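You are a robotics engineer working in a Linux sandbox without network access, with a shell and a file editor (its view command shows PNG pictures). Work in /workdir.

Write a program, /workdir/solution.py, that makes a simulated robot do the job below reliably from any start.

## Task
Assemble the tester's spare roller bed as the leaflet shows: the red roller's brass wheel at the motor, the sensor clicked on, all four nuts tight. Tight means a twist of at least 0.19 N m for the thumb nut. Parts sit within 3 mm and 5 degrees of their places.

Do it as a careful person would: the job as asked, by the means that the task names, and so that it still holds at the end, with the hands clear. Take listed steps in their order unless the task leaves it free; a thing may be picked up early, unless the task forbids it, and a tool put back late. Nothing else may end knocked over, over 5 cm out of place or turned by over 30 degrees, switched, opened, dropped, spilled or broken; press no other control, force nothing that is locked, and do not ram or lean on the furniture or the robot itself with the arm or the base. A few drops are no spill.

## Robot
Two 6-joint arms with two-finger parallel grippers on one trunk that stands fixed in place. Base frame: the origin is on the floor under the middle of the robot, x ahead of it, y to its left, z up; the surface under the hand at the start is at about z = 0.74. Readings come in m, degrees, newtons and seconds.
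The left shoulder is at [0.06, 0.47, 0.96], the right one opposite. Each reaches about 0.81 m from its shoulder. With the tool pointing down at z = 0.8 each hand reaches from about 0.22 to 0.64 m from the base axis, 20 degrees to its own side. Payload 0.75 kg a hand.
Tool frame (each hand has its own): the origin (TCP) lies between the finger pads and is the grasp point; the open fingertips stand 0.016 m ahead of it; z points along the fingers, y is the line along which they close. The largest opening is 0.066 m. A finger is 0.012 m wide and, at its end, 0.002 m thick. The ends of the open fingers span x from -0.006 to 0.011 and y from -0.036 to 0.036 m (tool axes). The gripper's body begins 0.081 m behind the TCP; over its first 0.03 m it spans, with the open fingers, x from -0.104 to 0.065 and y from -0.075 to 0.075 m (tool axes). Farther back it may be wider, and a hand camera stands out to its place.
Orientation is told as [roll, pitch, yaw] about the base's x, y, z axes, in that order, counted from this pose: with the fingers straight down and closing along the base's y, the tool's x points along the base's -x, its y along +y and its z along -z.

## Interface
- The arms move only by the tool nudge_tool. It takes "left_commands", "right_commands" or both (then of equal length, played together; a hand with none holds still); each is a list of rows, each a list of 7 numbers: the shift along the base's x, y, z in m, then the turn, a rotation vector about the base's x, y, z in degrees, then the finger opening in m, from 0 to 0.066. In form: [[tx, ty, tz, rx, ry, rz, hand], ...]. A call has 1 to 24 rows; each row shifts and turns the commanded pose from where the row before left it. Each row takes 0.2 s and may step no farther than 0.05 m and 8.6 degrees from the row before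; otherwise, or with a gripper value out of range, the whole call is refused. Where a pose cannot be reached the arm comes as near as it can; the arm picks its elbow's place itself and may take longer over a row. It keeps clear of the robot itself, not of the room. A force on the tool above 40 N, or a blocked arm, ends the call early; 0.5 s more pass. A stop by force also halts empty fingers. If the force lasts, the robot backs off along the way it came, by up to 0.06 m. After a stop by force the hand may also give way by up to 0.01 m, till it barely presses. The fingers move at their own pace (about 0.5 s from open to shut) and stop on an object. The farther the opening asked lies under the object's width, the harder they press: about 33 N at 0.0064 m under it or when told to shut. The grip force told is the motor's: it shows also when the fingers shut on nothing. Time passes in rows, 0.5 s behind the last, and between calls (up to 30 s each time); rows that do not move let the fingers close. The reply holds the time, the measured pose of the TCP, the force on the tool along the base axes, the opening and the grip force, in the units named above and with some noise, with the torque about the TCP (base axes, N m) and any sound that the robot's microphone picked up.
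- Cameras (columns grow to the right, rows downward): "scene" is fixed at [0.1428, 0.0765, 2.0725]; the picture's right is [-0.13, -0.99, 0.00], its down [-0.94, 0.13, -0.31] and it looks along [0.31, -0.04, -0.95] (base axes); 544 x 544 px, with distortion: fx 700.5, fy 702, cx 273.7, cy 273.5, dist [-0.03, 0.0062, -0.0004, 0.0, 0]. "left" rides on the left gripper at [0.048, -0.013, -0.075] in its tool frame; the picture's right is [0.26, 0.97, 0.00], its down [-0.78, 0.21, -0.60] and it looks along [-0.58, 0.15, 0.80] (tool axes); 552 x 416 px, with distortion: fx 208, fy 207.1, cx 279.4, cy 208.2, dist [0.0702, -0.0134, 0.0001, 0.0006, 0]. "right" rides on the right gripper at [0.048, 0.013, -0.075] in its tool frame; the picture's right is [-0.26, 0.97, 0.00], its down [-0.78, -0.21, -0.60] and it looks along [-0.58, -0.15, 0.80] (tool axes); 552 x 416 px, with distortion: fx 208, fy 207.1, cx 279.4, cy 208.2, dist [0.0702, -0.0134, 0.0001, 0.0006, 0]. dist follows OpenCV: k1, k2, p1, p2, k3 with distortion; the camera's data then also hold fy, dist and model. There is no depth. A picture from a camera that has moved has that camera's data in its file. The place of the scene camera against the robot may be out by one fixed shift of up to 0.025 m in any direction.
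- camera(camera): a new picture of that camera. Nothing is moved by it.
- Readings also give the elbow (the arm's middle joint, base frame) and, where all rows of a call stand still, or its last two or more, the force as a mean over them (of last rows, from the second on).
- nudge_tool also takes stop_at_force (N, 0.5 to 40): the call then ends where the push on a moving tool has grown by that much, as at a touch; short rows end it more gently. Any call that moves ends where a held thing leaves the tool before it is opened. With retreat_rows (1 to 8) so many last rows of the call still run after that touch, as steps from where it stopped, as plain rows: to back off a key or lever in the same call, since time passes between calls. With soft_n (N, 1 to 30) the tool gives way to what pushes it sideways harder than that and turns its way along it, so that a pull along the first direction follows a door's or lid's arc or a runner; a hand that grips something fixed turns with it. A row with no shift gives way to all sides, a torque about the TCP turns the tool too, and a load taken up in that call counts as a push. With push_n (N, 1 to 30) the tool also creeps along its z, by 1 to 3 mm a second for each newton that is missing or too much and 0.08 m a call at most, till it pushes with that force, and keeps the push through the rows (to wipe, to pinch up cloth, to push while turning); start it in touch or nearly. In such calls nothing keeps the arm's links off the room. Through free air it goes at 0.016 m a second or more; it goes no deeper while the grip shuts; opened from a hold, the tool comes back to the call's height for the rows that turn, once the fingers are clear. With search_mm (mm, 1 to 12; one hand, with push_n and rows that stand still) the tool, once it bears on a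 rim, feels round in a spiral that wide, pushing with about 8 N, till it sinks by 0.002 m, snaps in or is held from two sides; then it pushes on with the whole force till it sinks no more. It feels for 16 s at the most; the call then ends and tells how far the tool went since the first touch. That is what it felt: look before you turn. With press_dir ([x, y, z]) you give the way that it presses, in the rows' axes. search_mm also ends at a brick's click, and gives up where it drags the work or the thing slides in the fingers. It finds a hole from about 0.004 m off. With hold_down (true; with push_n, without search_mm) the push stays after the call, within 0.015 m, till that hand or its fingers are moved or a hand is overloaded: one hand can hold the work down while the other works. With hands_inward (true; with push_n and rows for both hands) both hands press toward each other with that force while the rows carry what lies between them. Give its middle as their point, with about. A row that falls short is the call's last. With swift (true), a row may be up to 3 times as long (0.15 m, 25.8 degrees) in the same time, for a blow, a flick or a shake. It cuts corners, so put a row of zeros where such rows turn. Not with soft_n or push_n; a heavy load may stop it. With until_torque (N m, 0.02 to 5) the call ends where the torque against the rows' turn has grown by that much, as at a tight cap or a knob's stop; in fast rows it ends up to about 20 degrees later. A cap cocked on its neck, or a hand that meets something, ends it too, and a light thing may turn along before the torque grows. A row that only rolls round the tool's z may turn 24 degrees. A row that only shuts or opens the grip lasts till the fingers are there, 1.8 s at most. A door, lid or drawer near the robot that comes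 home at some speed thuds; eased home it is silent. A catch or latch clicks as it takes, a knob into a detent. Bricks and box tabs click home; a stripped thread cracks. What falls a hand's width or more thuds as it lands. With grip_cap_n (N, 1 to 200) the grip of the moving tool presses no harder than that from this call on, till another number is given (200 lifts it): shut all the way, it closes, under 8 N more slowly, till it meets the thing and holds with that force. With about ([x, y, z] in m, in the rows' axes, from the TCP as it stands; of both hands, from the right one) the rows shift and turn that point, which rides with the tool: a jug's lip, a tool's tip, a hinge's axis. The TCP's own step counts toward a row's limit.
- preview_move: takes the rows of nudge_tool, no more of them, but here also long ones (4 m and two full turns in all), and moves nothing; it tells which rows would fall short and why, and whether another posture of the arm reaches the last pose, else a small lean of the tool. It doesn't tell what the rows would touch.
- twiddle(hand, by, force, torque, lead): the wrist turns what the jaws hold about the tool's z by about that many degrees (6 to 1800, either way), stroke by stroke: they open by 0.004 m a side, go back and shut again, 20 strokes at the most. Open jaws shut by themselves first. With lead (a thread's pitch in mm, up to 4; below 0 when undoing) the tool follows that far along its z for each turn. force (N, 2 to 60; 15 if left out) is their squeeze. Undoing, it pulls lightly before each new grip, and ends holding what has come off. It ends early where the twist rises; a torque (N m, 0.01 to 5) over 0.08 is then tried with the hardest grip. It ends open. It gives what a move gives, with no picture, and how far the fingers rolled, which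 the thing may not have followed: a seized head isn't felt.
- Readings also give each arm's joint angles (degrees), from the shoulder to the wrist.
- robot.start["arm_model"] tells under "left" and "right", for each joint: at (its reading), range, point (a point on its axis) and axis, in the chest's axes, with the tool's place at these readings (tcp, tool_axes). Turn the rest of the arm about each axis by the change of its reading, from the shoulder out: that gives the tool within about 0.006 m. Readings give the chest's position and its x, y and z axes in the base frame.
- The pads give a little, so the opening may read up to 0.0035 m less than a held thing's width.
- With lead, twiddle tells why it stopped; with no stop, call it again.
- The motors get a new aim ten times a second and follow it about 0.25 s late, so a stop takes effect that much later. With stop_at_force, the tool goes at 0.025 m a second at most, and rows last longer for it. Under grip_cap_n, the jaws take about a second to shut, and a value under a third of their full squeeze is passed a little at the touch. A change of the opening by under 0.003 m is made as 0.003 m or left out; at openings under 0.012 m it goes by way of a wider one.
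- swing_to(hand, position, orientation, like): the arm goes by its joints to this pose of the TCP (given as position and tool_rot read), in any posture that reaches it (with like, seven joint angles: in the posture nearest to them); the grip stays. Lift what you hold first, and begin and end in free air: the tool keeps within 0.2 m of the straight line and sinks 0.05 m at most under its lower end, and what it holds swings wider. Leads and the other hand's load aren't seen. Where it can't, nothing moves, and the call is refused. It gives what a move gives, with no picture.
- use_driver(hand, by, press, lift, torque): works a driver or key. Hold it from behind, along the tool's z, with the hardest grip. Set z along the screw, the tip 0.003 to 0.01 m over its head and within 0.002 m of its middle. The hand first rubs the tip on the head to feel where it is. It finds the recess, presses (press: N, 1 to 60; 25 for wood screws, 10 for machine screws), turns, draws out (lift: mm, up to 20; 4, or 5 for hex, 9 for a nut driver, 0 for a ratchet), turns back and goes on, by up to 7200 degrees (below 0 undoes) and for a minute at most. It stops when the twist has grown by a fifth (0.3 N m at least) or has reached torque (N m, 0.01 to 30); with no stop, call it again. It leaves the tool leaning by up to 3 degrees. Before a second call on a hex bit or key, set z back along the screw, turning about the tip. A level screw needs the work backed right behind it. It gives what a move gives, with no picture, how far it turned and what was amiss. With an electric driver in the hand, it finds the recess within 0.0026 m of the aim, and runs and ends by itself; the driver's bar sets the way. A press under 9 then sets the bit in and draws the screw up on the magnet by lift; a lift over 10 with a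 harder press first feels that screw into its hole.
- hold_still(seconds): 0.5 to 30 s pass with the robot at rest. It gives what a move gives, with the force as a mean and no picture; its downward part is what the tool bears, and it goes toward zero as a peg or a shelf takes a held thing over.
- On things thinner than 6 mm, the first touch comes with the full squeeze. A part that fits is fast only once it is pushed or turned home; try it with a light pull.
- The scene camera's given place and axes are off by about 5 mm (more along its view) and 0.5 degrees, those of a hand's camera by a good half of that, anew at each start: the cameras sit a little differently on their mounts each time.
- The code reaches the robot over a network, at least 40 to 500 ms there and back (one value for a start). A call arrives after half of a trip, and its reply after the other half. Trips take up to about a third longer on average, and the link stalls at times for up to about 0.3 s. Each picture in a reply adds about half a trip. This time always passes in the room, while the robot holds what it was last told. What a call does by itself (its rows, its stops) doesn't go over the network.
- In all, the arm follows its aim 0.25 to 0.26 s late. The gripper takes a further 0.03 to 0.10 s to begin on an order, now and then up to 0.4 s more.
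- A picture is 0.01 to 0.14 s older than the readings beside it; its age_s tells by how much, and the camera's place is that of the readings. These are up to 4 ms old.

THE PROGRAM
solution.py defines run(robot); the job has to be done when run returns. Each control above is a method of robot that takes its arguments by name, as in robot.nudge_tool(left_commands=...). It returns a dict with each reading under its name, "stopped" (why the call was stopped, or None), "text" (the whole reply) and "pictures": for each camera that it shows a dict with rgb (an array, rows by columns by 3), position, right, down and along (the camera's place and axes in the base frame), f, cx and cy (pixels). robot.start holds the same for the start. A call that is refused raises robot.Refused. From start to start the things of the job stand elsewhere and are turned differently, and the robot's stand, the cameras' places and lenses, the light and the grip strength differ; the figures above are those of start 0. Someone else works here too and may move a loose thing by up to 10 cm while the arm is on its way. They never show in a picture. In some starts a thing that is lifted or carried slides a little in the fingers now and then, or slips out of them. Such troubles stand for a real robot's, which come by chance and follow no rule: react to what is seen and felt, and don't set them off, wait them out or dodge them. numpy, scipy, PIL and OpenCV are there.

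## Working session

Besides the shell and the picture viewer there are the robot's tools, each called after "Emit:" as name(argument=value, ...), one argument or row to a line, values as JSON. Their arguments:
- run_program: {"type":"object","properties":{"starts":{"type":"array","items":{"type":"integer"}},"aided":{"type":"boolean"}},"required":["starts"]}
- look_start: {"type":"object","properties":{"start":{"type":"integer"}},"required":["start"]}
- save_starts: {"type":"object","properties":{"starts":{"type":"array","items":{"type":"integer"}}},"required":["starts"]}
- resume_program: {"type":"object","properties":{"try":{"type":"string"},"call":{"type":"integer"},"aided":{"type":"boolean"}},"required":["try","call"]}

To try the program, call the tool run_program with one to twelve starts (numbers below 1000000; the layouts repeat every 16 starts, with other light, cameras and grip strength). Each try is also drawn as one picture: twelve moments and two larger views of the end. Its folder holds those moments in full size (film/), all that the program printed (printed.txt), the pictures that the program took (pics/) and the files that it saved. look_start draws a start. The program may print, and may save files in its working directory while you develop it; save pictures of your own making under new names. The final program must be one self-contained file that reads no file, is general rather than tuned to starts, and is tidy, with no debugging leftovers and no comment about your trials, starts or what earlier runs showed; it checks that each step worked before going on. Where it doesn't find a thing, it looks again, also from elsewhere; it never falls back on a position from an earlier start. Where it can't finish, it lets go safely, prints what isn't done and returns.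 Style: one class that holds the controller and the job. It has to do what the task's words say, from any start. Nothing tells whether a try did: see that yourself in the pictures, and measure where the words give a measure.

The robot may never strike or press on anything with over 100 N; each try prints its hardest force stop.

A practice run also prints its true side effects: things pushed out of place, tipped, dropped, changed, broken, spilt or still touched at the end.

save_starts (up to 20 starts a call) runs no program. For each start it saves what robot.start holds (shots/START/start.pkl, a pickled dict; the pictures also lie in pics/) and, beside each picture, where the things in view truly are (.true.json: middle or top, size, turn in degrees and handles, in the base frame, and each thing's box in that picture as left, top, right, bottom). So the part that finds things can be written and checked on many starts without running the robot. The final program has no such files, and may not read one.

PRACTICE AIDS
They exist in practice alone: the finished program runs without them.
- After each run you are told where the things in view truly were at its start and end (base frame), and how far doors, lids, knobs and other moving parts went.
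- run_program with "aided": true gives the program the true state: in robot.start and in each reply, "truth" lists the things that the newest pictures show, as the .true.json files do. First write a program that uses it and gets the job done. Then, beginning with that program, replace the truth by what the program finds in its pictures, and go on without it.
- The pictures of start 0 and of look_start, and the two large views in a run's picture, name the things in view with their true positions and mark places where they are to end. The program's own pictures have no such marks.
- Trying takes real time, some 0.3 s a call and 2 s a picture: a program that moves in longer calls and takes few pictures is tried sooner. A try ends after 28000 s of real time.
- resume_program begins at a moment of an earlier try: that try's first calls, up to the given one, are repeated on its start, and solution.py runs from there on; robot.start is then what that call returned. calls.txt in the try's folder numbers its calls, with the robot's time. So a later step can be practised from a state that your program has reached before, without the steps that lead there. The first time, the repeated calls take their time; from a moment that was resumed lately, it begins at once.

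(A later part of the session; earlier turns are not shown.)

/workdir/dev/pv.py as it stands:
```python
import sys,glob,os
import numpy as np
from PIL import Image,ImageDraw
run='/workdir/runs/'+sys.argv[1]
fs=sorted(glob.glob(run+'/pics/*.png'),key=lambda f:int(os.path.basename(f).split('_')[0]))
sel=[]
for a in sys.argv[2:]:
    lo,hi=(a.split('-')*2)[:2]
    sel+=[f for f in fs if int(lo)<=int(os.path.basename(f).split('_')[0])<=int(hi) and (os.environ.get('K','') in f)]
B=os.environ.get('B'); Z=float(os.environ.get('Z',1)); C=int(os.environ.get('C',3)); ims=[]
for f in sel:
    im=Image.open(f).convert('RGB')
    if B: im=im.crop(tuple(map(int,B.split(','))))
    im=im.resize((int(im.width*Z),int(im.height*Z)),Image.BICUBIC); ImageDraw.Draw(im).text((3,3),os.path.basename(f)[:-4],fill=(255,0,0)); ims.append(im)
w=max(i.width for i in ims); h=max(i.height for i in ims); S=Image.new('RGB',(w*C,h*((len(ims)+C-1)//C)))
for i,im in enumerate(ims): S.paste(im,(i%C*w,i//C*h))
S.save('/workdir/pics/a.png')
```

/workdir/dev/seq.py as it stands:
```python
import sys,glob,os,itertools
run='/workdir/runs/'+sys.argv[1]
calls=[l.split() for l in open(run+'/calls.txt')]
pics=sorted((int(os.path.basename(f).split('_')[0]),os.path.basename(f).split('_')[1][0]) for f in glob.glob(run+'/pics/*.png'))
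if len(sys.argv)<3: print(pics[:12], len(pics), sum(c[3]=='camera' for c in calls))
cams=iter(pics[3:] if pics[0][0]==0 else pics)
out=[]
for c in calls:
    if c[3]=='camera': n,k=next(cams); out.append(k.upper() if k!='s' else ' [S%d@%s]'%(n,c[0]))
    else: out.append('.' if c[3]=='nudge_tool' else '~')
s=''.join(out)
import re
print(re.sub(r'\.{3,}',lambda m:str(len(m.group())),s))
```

Emit:
run_program(
  starts=[258,260,263,267,277,278,281,282,284,285,286,287],
)

```text
start 258: the program ran to its end; ended at 1214 s after 638 calls; force stops 0; side effects: none; picture: runs/056_start258/film.png
truly, at the start (base frame, m): roller bed frame middle [0.43, 0.048, 0.77], turned -103.0 degrees; drive roller middle [0.549, 0.302, 0.759], turned -82.0 degrees; idle roller middle [0.528, 0.396, 0.759], turned -82.0 degrees; idle roller middle [0.535, 0.349, 0.759], turned -82.0 degrees; idle roller middle [0.548, 0.254, 0.759], turned -82.0 degrees; clamp bar middle [0.53, -0.235, 0.758], turned -90.0 degrees; clamp bar middle [0.58, -0.235, 0.758], turned -90.0 degrees; speed sensor middle [0.455, -0.335, 0.756], turned -90.0 degrees; thumb nut middle [0.465, -0.133, 0.751], turned 90.0 degrees; thumb nut middle [0.443, -0.185, 0.751], turned 90.0 degrees; thumb nut middle [0.467, -0.268, 0.751], turned 48.0 degrees; thumb nut middle [0.303, -0.337, 0.747], turned -54.0 degrees; roller tray middle [0.538, 0.324, 0.748], turned -82.0 degrees; clamp tray middle [0.51, -0.235, 0.746], turned -90.0 degrees; roller bed leaflet middle [0.774, 0.088, 0.873], turned -90.0 degrees
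truly, at the end (base frame, m): roller bed frame middle [0.346, 0.032, 0.77], turned -89.0 degrees; drive roller middle [0.334, 0.099, 0.772], turned -89.0 degrees; idle roller middle [0.328, 0.065, 0.772], turned -89.0 degrees; idle roller middle [0.327, -0.001, 0.772], turned -89.0 degrees; idle roller middle [0.328, -0.036, 0.772], turned -89.0 degrees; clamp bar middle [0.389, 0.033, 0.786], turned -89.0 degrees; clamp bar middle [0.265, 0.031, 0.786], turned -90.0 degrees; speed sensor middle [0.327, 0.032, 0.765], turned -90.0 degrees; thumb nut middle [0.389, -0.066, 0.799], turned 153.0 degrees; thumb nut middle [0.267, -0.067, 0.799], turned 164.0 degrees; thumb nut middle [0.387, 0.13, 0.799], turned 79.0 degrees; thumb nut middle [0.265, 0.129, 0.799], turned -40.0 degrees; playmat middle [0.486, 0.562, 0.76], its own corners [[0.415, 0.656, 0.745], [0.433, 0.478, 0.746], [0.558, 0.467, 0.778], [0.546, 0.656, 0.745]], 29% lying open; mat tray middle [0.485, 0.565, 0.757], turned -90.0 degrees; roller tray middle [0.538, 0.324, 0.748], turned -82.0 degrees; red plug middle [0.295, 0.782, 0.746], turned 0.0 degrees
The roller bed is assembled.

start 260: the program ran to its end; ended at 1264 s after 673 calls; force stops 0; side effects: none; picture: runs/056_start260/film.png
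truly, at the start (base frame, m): roller bed frame middle [0.573, 0.027, 0.77], turned 5.0 degrees; drive roller middle [0.568, 0.295, 0.759], turned -87.0 degrees; idle roller middle [0.556, 0.39, 0.759], turned -87.0 degrees; idle roller middle [0.558, 0.342, 0.759], turned -87.0 degrees; idle roller middle [0.562, 0.247, 0.759], turned -87.0 degrees; clamp bar middle [0.522, -0.264, 0.758], turned -89.0 degrees; clamp bar middle [0.625, -0.26, 0.756], turned -112.0 degrees; speed sensor middle [0.348, -0.315, 0.752], turned -136.0 degrees; thumb nut middle [0.465, -0.133, 0.751], turned 90.0 degrees; thumb nut middle [0.443, -0.185, 0.751], turned 90.0 degrees; thumb nut middle [0.451, -0.226, 0.751], turned 167.0 degrees; thumb nut middle [0.353, -0.232, 0.747], turned -62.0 degrees; clamp tray middle [0.51, -0.235, 0.746], turned -90.0 degrees; roller tray middle [0.559, 0.317, 0.748], turned -87.0 degrees
truly, at the end (base frame, m): roller bed frame middle [0.353, 0.015, 0.77], turned -1.0 degrees; drive roller middle [0.285, 0.006, 0.772], turned -1.0 degrees; idle roller middle [0.319, -0.004, 0.772], turned 179.0 degrees; idle roller middle [0.386, -0.005, 0.772], turned 179.0 degrees; idle roller middle [0.42, -0.005, 0.772], turned 179.0 degrees; clamp bar middle [0.354, 0.059, 0.786], turned 179.0 degrees; clamp bar middle [0.352, -0.065, 0.786], turned -1.0 degrees; speed sensor middle [0.353, -0.003, 0.765], turned 0.0 degrees; thumb nut middle [0.451, 0.057, 0.799], turned 110.0 degrees; thumb nut middle [0.45, -0.065, 0.799], turned 147.0 degrees; thumb nut middle [0.255, 0.059, 0.799], turned -130.0 degrees; thumb nut middle [0.254, -0.063, 0.799], turned -17.0 degrees; playmat middle [0.486, 0.562, 0.76], its own corners [[0.415, 0.656, 0.745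], [0.433, 0.478, 0.746], [0.558, 0.467, 0.778], [0.546, 0.656, 0.745]], 29% lying open; mat tray middle [0.485, 0.565, 0.757], turned -90.0 degrees; red plug middle [0.295, 0.782, 0.746], turned 0.0 degrees; roller tray middle [0.559, 0.317, 0.748], turned -87.0 degrees
The roller bed is assembled.

start 263: the program ran to its end; ended at 1267 s after 676 calls; force stops 0; side effects: none; picture: runs/056_start263/film.png
truly, at the start (base frame, m): roller bed frame middle [0.591, 0.05, 0.77], turned -102.0 degrees; drive roller middle [0.559, 0.309, 0.759], turned -90.0 degrees; idle roller middle [0.551, 0.405, 0.759], turned -90.0 degrees; idle roller middle [0.551, 0.357, 0.759], turned -90.0 degrees; idle roller middle [0.552, 0.261, 0.759], turned -90.0 degrees; clamp bar middle [0.58, -0.235, 0.758], turned -90.0 degrees; clamp bar middle [0.642, -0.3, 0.758], turned -99.0 degrees; speed sensor middle [0.505, -0.335, 0.756], turned -90.0 degrees; thumb nut middle [0.515, -0.133, 0.751], turned 90.0 degrees; thumb nut middle [0.493, -0.185, 0.751], turned 90.0 degrees; thumb nut middle [0.372, -0.249, 0.747], turned 130.0 degrees; thumb nut middle [0.31, -0.261, 0.747], turned 9.0 degrees; clamp tray middle [0.56, -0.235, 0.746], turned -90.0 degrees; roller tray middle [0.551, 0.332, 0.748], turned -90.0 degrees
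truly, at the end (base frame, m): roller bed frame middle [0.346, 0.026, 0.77], turned -90.0 degrees; drive roller middle [0.336, 0.092, 0.772], turned -90.0 degrees; idle roller middle [0.329, -0.042, 0.772], turned -90.0 degrees; idle roller middle [0.328, 0.059, 0.772], turned -90.0 degrees; idle roller middle [0.326, -0.008, 0.772], turned -90.0 degrees; clamp bar middle [0.389, 0.026, 0.786], turned -90.0 degrees; clamp bar middle [0.266, 0.025, 0.786], turned -90.0 degrees; speed sensor middle [0.327, 0.026, 0.765], turned -90.0 degrees; thumb nut middle [0.267, -0.072, 0.799], turned 149.0 degrees; thumb nut middle [0.388, 0.124, 0.799], turned -155.0 degrees; thumb nut middle [0.266, 0.124, 0.799], turned -131.0 degrees; thumb nut middle [0.389, -0.072, 0.799], turned 56.0 degrees; playmat middle [0.536, 0.562, 0.76], its own corners [[0.465, 0.656, 0.745], [0.483, 0.478, 0.746], [0.608, 0.467, 0.778], [0.596, 0.656, 0.745]], 29% lying open; mat tray middle [0.535, 0.565, 0.757], turned -90.0 degrees; roller tray middle [0.551, 0.332, 0.748], turned -90.0 degrees; yellow plug middle [0.245, 0.777, 0.746], turned 0.0 degrees
The roller bed is assembled.

start 267: the program ran to its end; ended at 1228 s after 713 calls; force stops 0; side effects: none; picture: runs/056_start267/film.png
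truly, at the start (base frame, m): roller bed frame middle [0.5, 0.011, 0.77], turned -91.0 degrees; drive roller middle [0.502, 0.25, 0.759], turned -82.0 degrees; idle roller middle [0.482, 0.344, 0.759], turned -82.0 degrees; idle roller middle [0.488, 0.296, 0.759], turned -82.0 degrees; idle roller middle [0.501, 0.201, 0.759], turned -82.0 degrees; clamp bar middle [0.519, -0.244, 0.758], turned -85.0 degrees; clamp bar middle [0.58, -0.285, 0.758], turned -90.0 degrees; speed sensor middle [0.433, -0.389, 0.756], turned -76.0 degrees; thumb nut middle [0.465, -0.183, 0.751], turned 90.0 degrees; thumb nut middle [0.443, -0.235, 0.751], turned 90.0 degrees; thumb nut middle [0.316, -0.271, 0.747], turned 150.0 degrees; thumb nut middle [0.341, -0.337, 0.747], turned 58.0 degrees; clamp tray middle [0.51, -0.285, 0.746], turned -90.0 degrees; roller tray middle [0.492, 0.271, 0.748], turned -82.0 degrees; roller bed leaflet middle [0.767, -0.12, 0.873], turned -91.0 degrees
truly, at the end (base frame, m): roller bed frame middle [0.347, 0.0, 0.77], turned -90.0 degrees; drive roller middle [0.336, 0.066, 0.772], turned -90.0 degrees; idle roller middle [0.328, 0.032, 0.772], turned -90.0 degrees; idle roller middle [0.328, -0.034, 0.772], turned -90.0 degrees; idle roller middle [0.328, -0.067, 0.772], turned -90.0 degrees; clamp bar middle [0.39, 0.0, 0.786], turned -90.0 degrees; clamp bar middle [0.268, -0.001, 0.786], turned -90.0 degrees; speed sensor middle [0.328, 0.0, 0.765], turned 88.0 degrees; thumb nut middle [0.389, -0.098, 0.799], turned 145.0 degrees; thumb nut middle [0.267, -0.099, 0.799], turned 164.0 degrees; thumb nut middle [0.267, 0.097, 0.799], turned -134.0 degrees; thumb nut middle [0.389, 0.098, 0.799], turned 169.0 degrees; playmat middle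 [0.486, 0.512, 0.76], its own corners [[0.415, 0.606, 0.745], [0.433, 0.428, 0.746], [0.558, 0.417, 0.778], [0.546, 0.606, 0.745]], 29% lying open; mat tray middle [0.485, 0.515, 0.757], turned -90.0 degrees; red plug middle [0.295, 0.732, 0.746], turned 0.0 degrees; yellow plug middle [0.195, 0.727, 0.746], turned 0.0 degrees
The roller bed is assembled.

start 277: the program ran to its end; ended at 1264 s after 743 calls; force stops 0; side effects: none; picture: runs/056_start277/film.png
truly, at the start (base frame, m): roller bed frame middle [0.417, 0.027, 0.77], turned 178.0 degrees; drive roller middle [0.554, 0.238, 0.759], turned -89.0 degrees; idle roller middle [0.545, 0.334, 0.759], turned -89.0 degrees; idle roller middle [0.546, 0.286, 0.759], turned -89.0 degrees; idle roller middle [0.547, 0.19, 0.759], turned -89.0 degrees; clamp bar middle [0.524, -0.264, 0.758], turned 97.0 degrees; clamp bar middle [0.58, -0.285, 0.758], turned -90.0 degrees; speed sensor middle [0.455, -0.385, 0.756], turned -90.0 degrees; thumb nut middle [0.465, -0.183, 0.751], turned 90.0 degrees; thumb nut middle [0.443, -0.235, 0.751], turned 90.0 degrees; thumb nut middle [0.448, -0.332, 0.751], turned -92.0 degrees; thumb nut middle [0.363, -0.344, 0.747], turned -167.0 degrees; roller tray middle [0.546, 0.261, 0.748], turned -89.0 degrees; clamp tray middle [0.51, -0.285, 0.746], turned -90.0 degrees
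truly, at the end (base frame, m): roller bed frame middle [0.366, -0.001, 0.77], turned -175.0 degrees; drive roller middle [0.432, 0.014, 0.772], turned -175.0 degrees; idle roller middle [0.298, 0.011, 0.772], turned -175.0 degrees; idle roller middle [0.332, 0.014, 0.772], turned -175.0 degrees; idle roller middle [0.397, 0.02, 0.772], turned -175.0 degrees; clamp bar middle [0.36, 0.079, 0.786], turned 5.0 degrees; clamp bar middle [0.369, -0.044, 0.786], turned -175.0 degrees; speed sensor middle [0.364, 0.017, 0.765], turned 5.0 degrees; thumb nut middle [0.261, 0.07, 0.799], turned 150.0 degrees; thumb nut middle [0.467, -0.035, 0.799], turned 143.0 degrees; thumb nut middle [0.272, -0.052, 0.799], turned -10.0 degrees; thumb nut middle [0.457, 0.086, 0.799], turned -178.0 degrees; playmat middle [0.486, 0.512, 0.76], its own corners [[0.415, 0.606, 0.745], [0.433, 0.428, 0.746], [0.558, 0.417, 0.778], [0.546, 0.606, 0.745]], 29% lying open; mat tray middle [0.485, 0.515, 0.757], turned -90.0 degrees; red plug middle [0.295, 0.732, 0.746], turned 0.0 degrees; yellow plug middle [0.195, 0.727, 0.746], turned 0.0 degrees
The roller bed is assembled.

start 278: the program ran to its end; ended at 1105 s after 632 calls; force stops 0; side effects: none; picture: runs/056_start278/film.png
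truly, at the start (base frame, m): roller bed frame middle [0.552, 0.052, 0.77], turned -81.0 degrees; drive roller middle [0.478, 0.309, 0.759], turned -89.0 degrees; idle roller middle [0.469, 0.405, 0.759], turned -89.0 degrees; idle roller middle [0.47, 0.357, 0.759], turned -89.0 degrees; idle roller middle [0.472, 0.261, 0.759], turned -89.0 degrees; clamp bar middle [0.53, -0.235, 0.758], turned -90.0 degrees; clamp bar middle [0.58, -0.235, 0.758], turned -90.0 degrees; speed sensor middle [0.331, -0.299, 0.752], turned 178.0 degrees; thumb nut middle [0.465, -0.133, 0.751], turned 90.0 degrees; thumb nut middle [0.443, -0.185, 0.751], turned 90.0 degrees; thumb nut middle [0.391, -0.215, 0.747], turned 129.0 degrees; thumb nut middle [0.443, -0.289, 0.751], turned 90.0 degrees; roller tray middle [0.47, 0.332, 0.748], turned -89.0 degrees; clamp tray middle [0.51, -0.235, 0.746], turned -90.0 degrees
truly, at the end (base frame, m): roller bed frame middle [0.345, 0.024, 0.77], turned -89.0 degrees; drive roller middle [0.333, 0.091, 0.772], turned -89.0 degrees; idle roller middle [0.328, -0.044, 0.772], turned -89.0 degrees; idle roller middle [0.328, -0.01, 0.772], turned -89.0 degrees; idle roller middle [0.326, 0.057, 0.772], turned -89.0 degrees; clamp bar middle [0.388, 0.026, 0.786], turned -89.0 degrees; clamp bar middle [0.264, 0.022, 0.786], turned -89.0 degrees; speed sensor middle [0.326, 0.024, 0.765], turned 91.0 degrees; thumb nut middle [0.389, -0.073, 0.799], turned 142.0 degrees; thumb nut middle [0.267, -0.075, 0.799], turned 166.0 degrees; thumb nut middle [0.263, 0.121, 0.799], turned -136.0 degrees; thumb nut middle [0.385, 0.123, 0.799], turned 124.0 degrees; playmat middle [0.486, 0.562, 0.76], its own corners [[0.415, 0.656, 0.745],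 [0.433, 0.478, 0.746], [0.558, 0.467, 0.778], [0.546, 0.656, 0.745]], 29% lying open; mat tray middle [0.485, 0.565, 0.757], turned -90.0 degrees; roller tray middle [0.47, 0.332, 0.748], turned -89.0 degrees; red plug middle [0.295, 0.782, 0.746], turned 0.0 degrees
The roller bed is assembled.

start 281: the program ran to its end; ended at 1157 s after 662 calls; force stops 0; side effects: none; picture: runs/056_start281/film.png
truly, at the start (base frame, m): roller bed frame middle [0.572, -0.105, 0.77], turned -97.0 degrees; drive roller middle [0.522, 0.128, 0.759], turned -93.0 degrees; idle roller middle [0.518, 0.225, 0.759], turned -93.0 degrees; idle roller middle [0.516, 0.177, 0.759], turned -93.0 degrees; idle roller middle [0.512, 0.081, 0.759], turned -93.0 degrees; clamp bar middle [0.58, -0.385, 0.758], turned -90.0 degrees; clamp bar middle [0.654, -0.367, 0.755], turned 90.0 degrees; speed sensor middle [0.38, -0.456, 0.752], turned 153.0 degrees; thumb nut middle [0.515, -0.283, 0.751], turned 90.0 degrees; thumb nut middle [0.493, -0.335, 0.751], turned 90.0 degrees; thumb nut middle [0.437, -0.359, 0.747], turned -6.0 degrees; thumb nut middle [0.518, -0.485, 0.751], turned 159.0 degrees; roller tray middle [0.515, 0.152, 0.748], turned -93.0 degrees; clamp tray middle [0.56, -0.385, 0.746], turned -90.0 degrees
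truly, at the end (base frame, m): roller bed frame middle [0.351, -0.08, 0.77], turned -91.0 degrees; drive roller middle [0.342, -0.013, 0.772], turned -91.0 degrees; idle roller middle [0.33, -0.113, 0.772], turned -91.0 degrees; idle roller middle [0.334, -0.046, 0.772], turned -91.0 degrees; idle roller middle [0.33, -0.147, 0.772], turned -91.0 degrees; clamp bar middle [0.394, -0.08, 0.786], turned -91.0 degrees; clamp bar middle [0.27, -0.078, 0.786], turned 89.0 degrees; speed sensor middle [0.332, -0.08, 0.765], turned 89.0 degrees; thumb nut middle [0.391, -0.179, 0.799], turned 147.0 degrees; thumb nut middle [0.269, -0.176, 0.799], turned 165.0 degrees; thumb nut middle [0.273, 0.02, 0.799], turned 75.0 degrees; thumb nut middle [0.395, 0.017, 0.799], turned -60.0 degrees; yellow plug middle [0.245, 0.627, 0.746], turned 0.0 degrees; red plug middle [0.345, 0.632, 0.746], turned 0.0 degrees; playmat middle [0.536, 0.412, 0.76], its own corners [[0.465, 0.506, 0.745], [0.483, 0.328, 0.746], [0.608, 0.317, 0.778], [0.596, 0.506, 0.745]], 29% lying open; mat tray middle [0.535, 0.415, 0.757], turned -90.0 degrees
The roller bed is assembled.

start 282: the program ran to its end; ended at 1414 s after 698 calls; force stops 0; side effects: none; picture: runs/056_start282/film.png
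truly, at the start (base frame, m): roller bed frame middle [0.576, -0.051, 0.77], turned 17.0 degrees; drive roller middle [0.546, 0.183, 0.759], turned -93.0 degrees; idle roller middle [0.543, 0.28, 0.759], turned -93.0 degrees; idle roller middle [0.54, 0.232, 0.759], turned -93.0 degrees; idle roller middle [0.535, 0.136, 0.759], turned -93.0 degrees; clamp bar middle [0.577, -0.447, 0.758], turned -88.0 degrees; clamp bar middle [0.67, -0.346, 0.757], turned -72.0 degrees; speed sensor middle [0.375, -0.423, 0.752], turned 63.0 degrees; thumb nut middle [0.515, -0.233, 0.751], turned 90.0 degrees; thumb nut middle [0.493, -0.285, 0.751], turned 90.0 degrees; thumb nut middle [0.436, -0.352, 0.747], turned -28.0 degrees; thumb nut middle [0.471, -0.412, 0.751], turned 68.0 degrees; roller tray middle [0.539, 0.207, 0.748], turned -93.0 degrees; clamp tray middle [0.56, -0.335, 0.746], turned -90.0 degrees
truly, at the end (base frame, m): roller bed frame middle [0.351, -0.019, 0.77], turned -2.0 degrees; drive roller middle [0.284, -0.026, 0.772], turned -2.0 degrees; idle roller middle [0.383, -0.038, 0.772], turned 178.0 degrees; idle roller middle [0.318, -0.037, 0.772], turned 178.0 degrees; idle roller middle [0.417, -0.039, 0.772], turned 178.0 degrees; clamp bar middle [0.353, 0.025, 0.786], turned -2.0 degrees; clamp bar middle [0.348, -0.098, 0.786], turned 178.0 degrees; speed sensor middle [0.35, -0.037, 0.765], turned 178.0 degrees; thumb nut middle [0.45, 0.021, 0.799], turned 163.0 degrees; thumb nut middle [0.254, 0.027, 0.799], turned 175.0 degrees; thumb nut middle [0.447, -0.101, 0.799], turned 40.0 degrees; thumb nut middle [0.251, -0.095, 0.799], turned 155.0 degrees; yellow plug middle [0.245, 0.677, 0.746], turned 0.0 degrees; red plug middle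 [0.345, 0.682, 0.746], turned 0.0 degrees; playmat middle [0.536, 0.462, 0.76], its own corners [[0.465, 0.556, 0.745], [0.483, 0.378, 0.746], [0.608, 0.367, 0.778], [0.596, 0.556, 0.745]], 29% lying open; mat tray middle [0.535, 0.465, 0.757], turned -90.0 degrees
The roller bed is assembled.

start 284: the program ran to its end; ended at 1631 s after 772 calls; force stops 0; side effects: none; picture: runs/056_start284/film.png
truly, at the start (base frame, m): roller bed frame middle [0.537, 0.038, 0.77], turned 10.0 degrees; drive roller middle [0.561, 0.272, 0.759], turned -93.0 degrees; idle roller middle [0.559, 0.368, 0.759], turned -93.0 degrees; idle roller middle [0.556, 0.321, 0.759], turned -93.0 degrees; idle roller middle [0.551, 0.225, 0.759], turned -93.0 degrees; clamp bar middle [0.517, -0.296, 0.758], turned -75.0 degrees; clamp bar middle [0.633, -0.231, 0.746], turned 87.0 degrees; speed sensor middle [0.307, -0.311, 0.752], turned 171.0 degrees; thumb nut middle [0.465, -0.133, 0.751], turned 90.0 degrees; thumb nut middle [0.443, -0.185, 0.751], turned 90.0 degrees; thumb nut middle [0.309, -0.236, 0.747], turned 48.0 degrees; thumb nut middle [0.362, -0.24, 0.747], turned 172.0 degrees; clamp tray middle [0.51, -0.235, 0.746], turned -90.0 degrees; roller tray middle [0.555, 0.296, 0.748], turned -93.0 degrees
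truly, at the end (base frame, m): roller bed frame middle [0.363, 0.01, 0.77], turned -1.0 degrees; drive roller middle [0.295, -0.002, 0.772], turned -1.0 degrees; idle roller middle [0.33, -0.009, 0.772], turned 179.0 degrees; idle roller middle [0.396, -0.009, 0.772], turned 179.0 degrees; idle roller middle [0.429, -0.01, 0.772], turned 179.0 degrees; clamp bar middle [0.363, 0.052, 0.786], turned 179.0 degrees; clamp bar middle [0.361, -0.07, 0.786], turned -1.0 degrees; speed sensor middle [0.362, -0.009, 0.765], turned 179.0 degrees; thumb nut middle [0.461, 0.051, 0.799], turned 149.0 degrees; thumb nut middle [0.46, -0.071, 0.799], turned 142.0 degrees; thumb nut middle [0.264, -0.069, 0.799], turned 94.0 degrees; thumb nut middle [0.265, 0.053, 0.799], turned -110.0 degrees; playmat middle [0.486, 0.562, 0.76], its own corners [[0.415, 0.656, 0.745], [0.433, 0.478, 0.746], [0.558, 0.467, 0.778], [0.546, 0.656, 0.745]], 29% lying open; mat tray middle [0.485, 0.565, 0.757], turned -90.0 degrees; red plug middle [0.295, 0.782, 0.746], turned 0.0 degrees; roller tray middle [0.555, 0.296, 0.748], turned -93.0 degrees
The roller bed is assembled.

start 285: the program ran to its end; ended at 1491 s after 733 calls; force stops 0; side effects: none; picture: runs/056_start285/film.png
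truly, at the start (base frame, m): roller bed frame middle [0.489, -0.004, 0.77], turned -94.0 degrees; drive roller middle [0.556, 0.26, 0.759], turned -89.0 degrees; idle roller middle [0.546, 0.356, 0.759], turned -89.0 degrees; idle roller middle [0.547, 0.308, 0.759], turned -89.0 degrees; idle roller middle [0.549, 0.212, 0.759], turned -89.0 degrees; clamp bar middle [0.415, -0.436, 0.748], turned 177.0 degrees; clamp bar middle [0.619, -0.367, 0.757], turned -125.0 degrees; speed sensor middle [0.475, -0.385, 0.756], turned -94.0 degrees; thumb nut middle [0.465, -0.183, 0.751], turned 90.0 degrees; thumb nut middle [0.443, -0.235, 0.751], turned 90.0 degrees; thumb nut middle [0.485, -0.323, 0.751], turned 10.0 degrees; thumb nut middle [0.443, -0.339, 0.751], turned 90.0 degrees; clamp tray middle [0.51, -0.285, 0.746], turned -90.0 degrees
truly, at the end (base frame, m): roller bed frame middle [0.347, -0.003, 0.77], turned -90.0 degrees; drive roller middle [0.336, 0.064, 0.772], turned -90.0 degrees; idle roller middle [0.328, -0.07, 0.772], turned -90.0 degrees; idle roller middle [0.329, -0.036, 0.772], turned -90.0 degrees; idle roller middle [0.327, 0.03, 0.772], turned -90.0 degrees; clamp bar middle [0.39, -0.003, 0.786], turned -90.0 degrees; clamp bar middle [0.266, -0.004, 0.786], turned -90.0 degrees; speed sensor middle [0.328, -0.003, 0.765], turned -90.0 degrees; thumb nut middle [0.268, -0.101, 0.799], turned 157.0 degrees; thumb nut middle [0.39, -0.101, 0.799], turned 149.0 degrees; thumb nut middle [0.267, 0.095, 0.799], turned 105.0 degrees; thumb nut middle [0.389, 0.095, 0.799], turned 121.0 degrees; playmat middle [0.486, 0.512, 0.76], its own corners [[0.415, 0.606, 0.745], [0.433, 0.428, 0.746], [0.558, 0.417, 0.778], [0.546, 0.606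, 0.745]], 29% lying open; mat tray middle [0.485, 0.515, 0.757], turned -90.0 degrees; red plug middle [0.295, 0.732, 0.746], turned 0.0 degrees; yellow plug middle [0.195, 0.727, 0.746], turned 0.0 degrees
The roller bed is assembled.

start 286: the program ran to its end; ended at 1381 s after 662 calls; force stops 0; side effects: none; picture: runs/056_start286/film.png
truly, at the start (base frame, m): roller bed frame middle [0.459, -0.05, 0.77], turned -7.0 degrees; drive roller middle [0.55, 0.204, 0.759], turned -80.0 degrees; idle roller middle [0.525, 0.297, 0.759], turned -80.0 degrees; idle roller middle [0.534, 0.25, 0.759], turned -80.0 degrees; idle roller middle [0.55, 0.156, 0.759], turned -80.0 degrees; clamp bar middle [0.527, -0.367, 0.758], turned 79.0 degrees; clamp bar middle [0.606, -0.388, 0.758], turned 78.0 degrees; speed sensor middle [0.455, -0.435, 0.756], turned -90.0 degrees; thumb nut middle [0.465, -0.233, 0.751], turned 90.0 degrees; thumb nut middle [0.443, -0.285, 0.751], turned 90.0 degrees; thumb nut middle [0.428, -0.328, 0.751], turned 90.0 degrees; thumb nut middle [0.386, -0.398, 0.747], turned 30.0 degrees; clamp tray middle [0.51, -0.335, 0.746], turned -90.0 degrees; roller tray middle [0.538, 0.225, 0.748], turned -80.0 degrees
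truly, at the end (base frame, m): roller bed frame middle [0.346, -0.01, 0.77], turned -3.0 degrees; drive roller middle [0.278, -0.017, 0.772], turned -3.0 degrees; idle roller middle [0.378, -0.03, 0.772], turned 177.0 degrees; idle roller middle [0.312, -0.027, 0.772], turned 177.0 degrees; idle roller middle [0.412, -0.031, 0.772], turned 177.0 degrees; clamp bar middle [0.349, 0.034, 0.786], turned -3.0 degrees; clamp bar middle [0.341, -0.09, 0.786], turned -3.0 degrees; speed sensor middle [0.345, -0.028, 0.765], turned -3.0 degrees; thumb nut middle [0.446, 0.028, 0.799], turned 159.0 degrees; thumb nut middle [0.244, -0.084, 0.799], turned 175.0 degrees; thumb nut middle [0.25, 0.038, 0.799], turned -179.0 degrees; thumb nut middle [0.44, -0.094, 0.799], turned 88.0 degrees; playmat middle [0.486, 0.462, 0.76], its own corners [[0.415, 0.556, 0.745], [0.433, 0.378, 0.746], [0.558, 0.367, 0.778], [0.546, 0.556, 0.745]], 29% lying open; mat tray middle [0.485, 0.465, 0.757], turned -90.0 degrees; red plug middle [0.295, 0.682, 0.746], turned 0.0 degrees; yellow plug middle [0.195, 0.677, 0.746], turned 0.0 degrees
The roller bed is assembled.

start 287: the program ran to its end; ended at 1405 s after 724 calls; force stops 0; side effects: none; picture: runs/056_start287/film.png
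truly, at the start (base frame, m): roller bed frame middle [0.466, -0.052, 0.77], turned 86.0 degrees; drive roller middle [0.569, 0.202, 0.759], turned -98.0 degrees; idle roller middle [0.575, 0.299, 0.759], turned -98.0 degrees; idle roller middle [0.568, 0.251, 0.759], turned -98.0 degrees; idle roller middle [0.555, 0.156, 0.759], turned -98.0 degrees; clamp bar middle [0.58, -0.335, 0.758], turned -90.0 degrees; clamp bar middle [0.675, -0.23, 0.748], turned -92.0 degrees; speed sensor middle [0.525, -0.441, 0.756], turned 116.0 degrees; thumb nut middle [0.515, -0.233, 0.751], turned 90.0 degrees; thumb nut middle [0.493, -0.285, 0.751], turned 90.0 degrees; thumb nut middle [0.539, -0.323, 0.751], turned -146.0 degrees; thumb nut middle [0.357, -0.366, 0.747], turned 138.0 degrees; clamp tray middle [0.56, -0.335, 0.746], turned -90.0 degrees; roller tray middle [0.565, 0.226, 0.748], turned -98.0 degrees
truly, at the end (base frame, m): roller bed frame middle [0.315, -0.006, 0.77], turned 90.0 degrees; drive roller middle [0.325, -0.074, 0.772], turned 90.0 degrees; idle roller middle [0.333, 0.026, 0.772], turned -90.0 degrees; idle roller middle [0.334, -0.04, 0.772], turned -90.0 degrees; idle roller middle [0.333, 0.061, 0.772], turned -90.0 degrees; clamp bar middle [0.272, -0.007, 0.786], turned -90.0 degrees; clamp bar middle [0.395, -0.005, 0.786], turned 90.0 degrees; speed sensor middle [0.333, -0.006, 0.765], turned 91.0 degrees; thumb nut middle [0.394, 0.092, 0.799], turned 163.0 degrees; thumb nut middle [0.272, 0.092, 0.799], turned 163.0 degrees; thumb nut middle [0.273, -0.104, 0.799], turned -58.0 degrees; thumb nut middle [0.395, -0.104, 0.799], turned -160.0 degrees; yellow plug middle [0.245, 0.677, 0.746], turned 0.0 degrees; red plug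 middle [0.345, 0.682, 0.746], turned 0.0 degrees; playmat middle [0.536, 0.462, 0.76], its own corners [[0.465, 0.556, 0.745], [0.483, 0.378, 0.746], [0.608, 0.367, 0.778], [0.596, 0.556, 0.745]], 29% lying open; mat tray middle [0.535, 0.465, 0.757], turned -90.0 degrees
The roller bed is assembled.
```

```bash
cd /workdir; cat > dev/t90.py <<'E'
import numpy as np
# start: frame yaw | drive | 3 idle | 2 bars | sensor | 4 nuts   (mm, from the end truth)
D='''256 -90 331 83 325 -17 325 -50 324 49 386 17 263 16 324 16 385 114 385 -82 263 114 263 -82
257 -180 421 -15 321 -7 388 -7 287 -6 353 -68 355 56 354 -6 256 55 452 -67 256 -67 452 55
259 -90 344 62 337 27 336 -39 337 -72 398 -5 276 -4 336 -5 397 -103 398 93 276 93 275 -103
261 -179 425 -2 325 3 292 1 392 3 358 65 360 -58 359 3 455 67 259 62 262 -60 458 -55
262 -90 337 87 328 -46 329 -13 327 53 268 19 390 21 329 20 268 -78 389 118 267 118 390 -78
264 0 293 2 327 -7 393 -7 427 -6 361 56 359 -67 360 -5 458 55 458 -67 262 56 262 -66
265 -91 333 -13 323 -113 322 -148 326 -48 386 -82 263 -80 325 -80 384 -180 388 16 262 -177 266 19
266 -2 285 -26 418 -38 384 -36 318 -35 352 27 348 -96 351 -35 255 30 447 -99 251 -92 451 23
268 0 294 1 428 -8 395 -9 329 -8 363 54 361 -70 362 -8 459 -69 460 53 264 54 263 -68
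269 -90 339 65 331 31 333 -69 331 -34 393 -1 270 -3 331 -2 392 97 270 96 271 -100 393 -99
270 -5 289 -16 421 -36 322 -28 388 -32 361 32 349 -91 355 -30 458 22 263 40 446 -100 251 -81
271 90 348 -80 355 55 356 20 355 -45 294 -12 417 -12 355 -13 294 -110 417 85 295 86 416 -111
258 -89 334 99 328 65 327 -1 328 -36 389 33 265 31 327 32 389 -66 267 -67 387 130 265 129
260 -1 285 6 319 -4 386 -5 420 -5 354 59 352 -65 353 -3 451 57 450 -65 255 59 254 -63
263 -90 336 92 329 -42 328 59 326 -8 389 26 266 25 327 26 267 -72 388 124 266 124 389 -72
267 -90 336 66 328 32 328 -34 328 -67 390 0 268 -1 328 0 389 -98 267 -99 267 97 389 98
277 -175 432 14 298 11 332 14 397 20 360 79 369 -44 364 17 261 70 467 -35 272 -52 457 86
278 -89 333 91 328 -44 328 -10 326 57 388 26 264 22 326 24 389 -73 267 -75 263 121 385 123
281 -91 342 -13 330 -113 334 -46 330 -147 394 -80 270 -78 332 -80 391 -179 269 -176 273 20 395 17
282 -2 284 -26 383 -38 318 -37 417 -39 353 25 348 -98 350 -37 450 21 254 27 447 -101 251 -95
284 -1 295 -2 330 -9 396 -9 429 -10 363 52 361 -70 362 -9 461 51 460 -71 264 -69 265 53
285 -90 336 64 328 -70 329 -36 327 30 390 -3 266 -4 328 -3 268 -101 390 -101 267 95 389 95
286 -3 278 -17 378 -30 312 -27 412 -31 349 34 341 -90 345 -28 446 28 244 -84 250 38 440 -94
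287 90 325 -74 333 26 334 -40 333 61 272 -7 395 -5 333 -6 394 92 272 92 273 -104 395 -104'''
W=[];dr=[]
for l in D.splitlines():
    v=np.array(l.split(),float); P=v[2::2]+1j*v[3::2]; o=P[7:].mean(); L=(P-o)*np.exp(-1j*np.radians(v[1]))
    S=98*np.sign(L[7:].real)+61j*np.sign(L[7:].imag); L*=np.exp(-1j*np.angle((L[7:]*S.conj()).sum()))
    idle=np.sort_complex(L[1:4]); e=[abs(L[0]-(-67+8j)),abs(idle-(-33,33,67)).max(),abs(L[4:6]-61j*np.sign(L[4:6].imag)).max(),abs(L[6]),abs(L[7:]-S).max()]
    W.append(e); dr.append(L[0].imag)
print('worst mm: drive, idle, bar, sensor, nut',np.max(W,0).round(1)); print(np.sort(dr).round(1))
E
python3 dev/t90.py; for s in 258 260 263 267 277 278 281 282 284 285 286 287; do echo "$s: $(python3 dev/seq.py 056_start$s x | grep -oE '.{14}~+\.*(~L~R)? \[S[0-9]+@[0-9]+\]' | grep -v '~L~R\.\. ' | tr '\n' ' ')"; done; cmp solution.py runs/056_start287/solution.py && echo same
```

```text
worst mm: drive, idle, bar, sensor, nut [2.  1.9 1.7 0.7 0.5]
[6.2 6.3 6.5 7.  7.1 7.2 7.3 7.3 7.4 7.6 7.7 7.7 7.9 8.1 8.2 8.3 8.3 8.6
 8.7 8.7 8.7 9.  9.  9.1]
258: 
260: L6L6L7L12R.R.R~~. [S499@447] 00@448].R.R.R3~~~~.. [S516@464] 
263: 
267: 
277: 
278: 
281: 
282: 
284: 
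285: 
286: 
287: 
same
```

View /workdir/runs/056_start284/film.png

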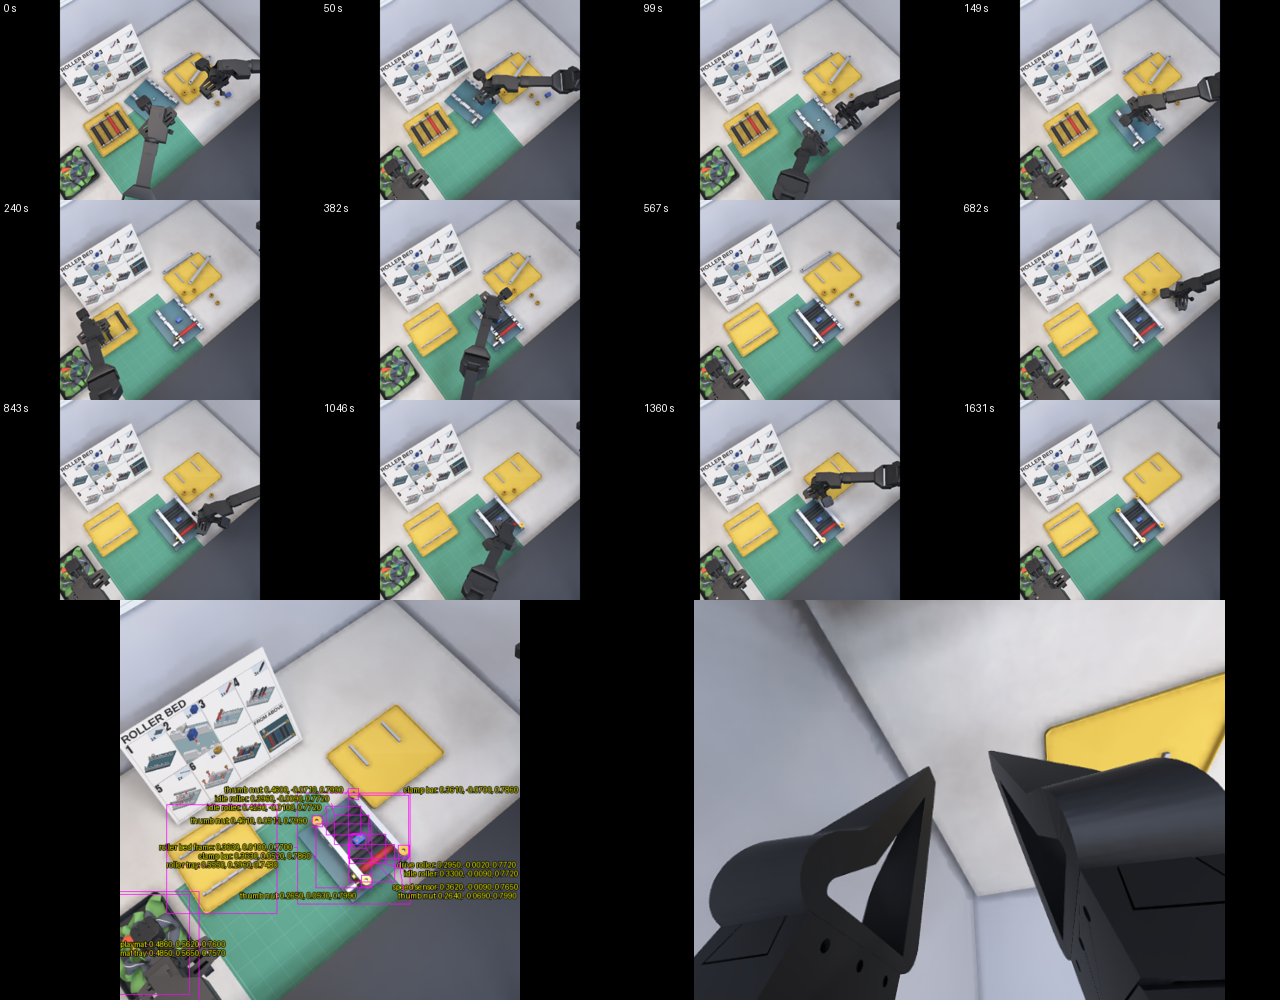

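```bash
cd /workdir; C=4 Z=0.7 python3 dev/pv.py 056_start260 490-522
```

```text
(no output)
```

View /workdir/pics/a.png

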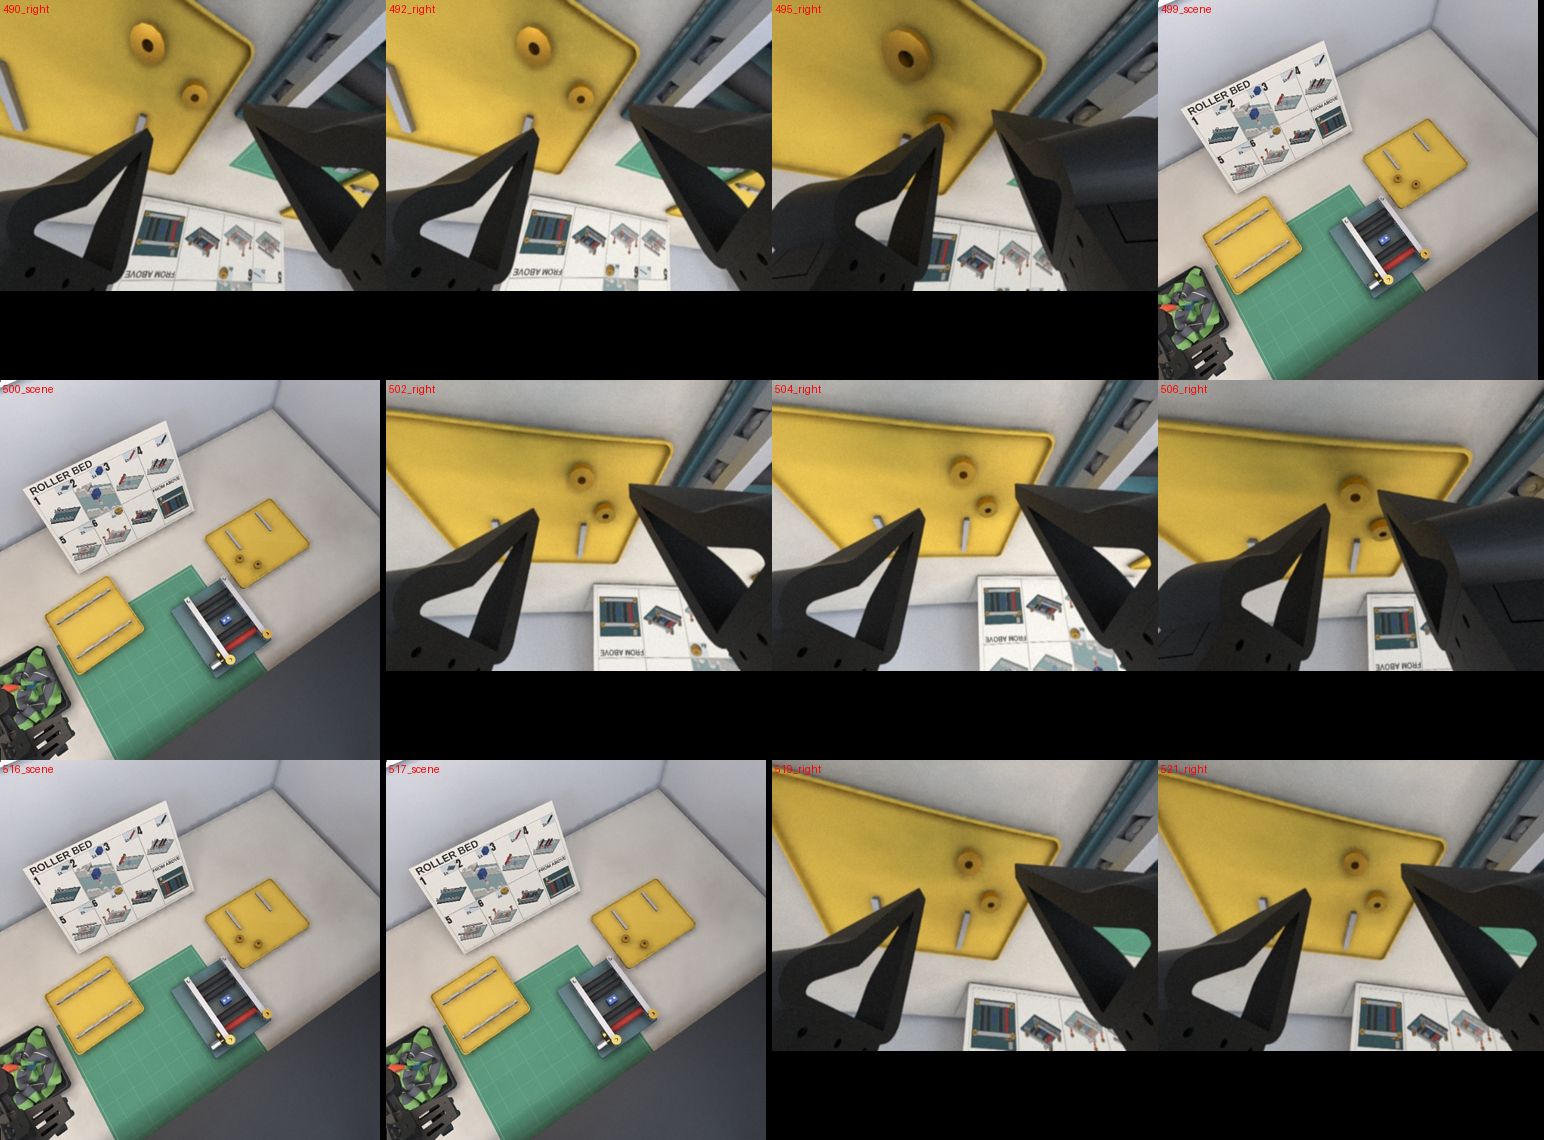

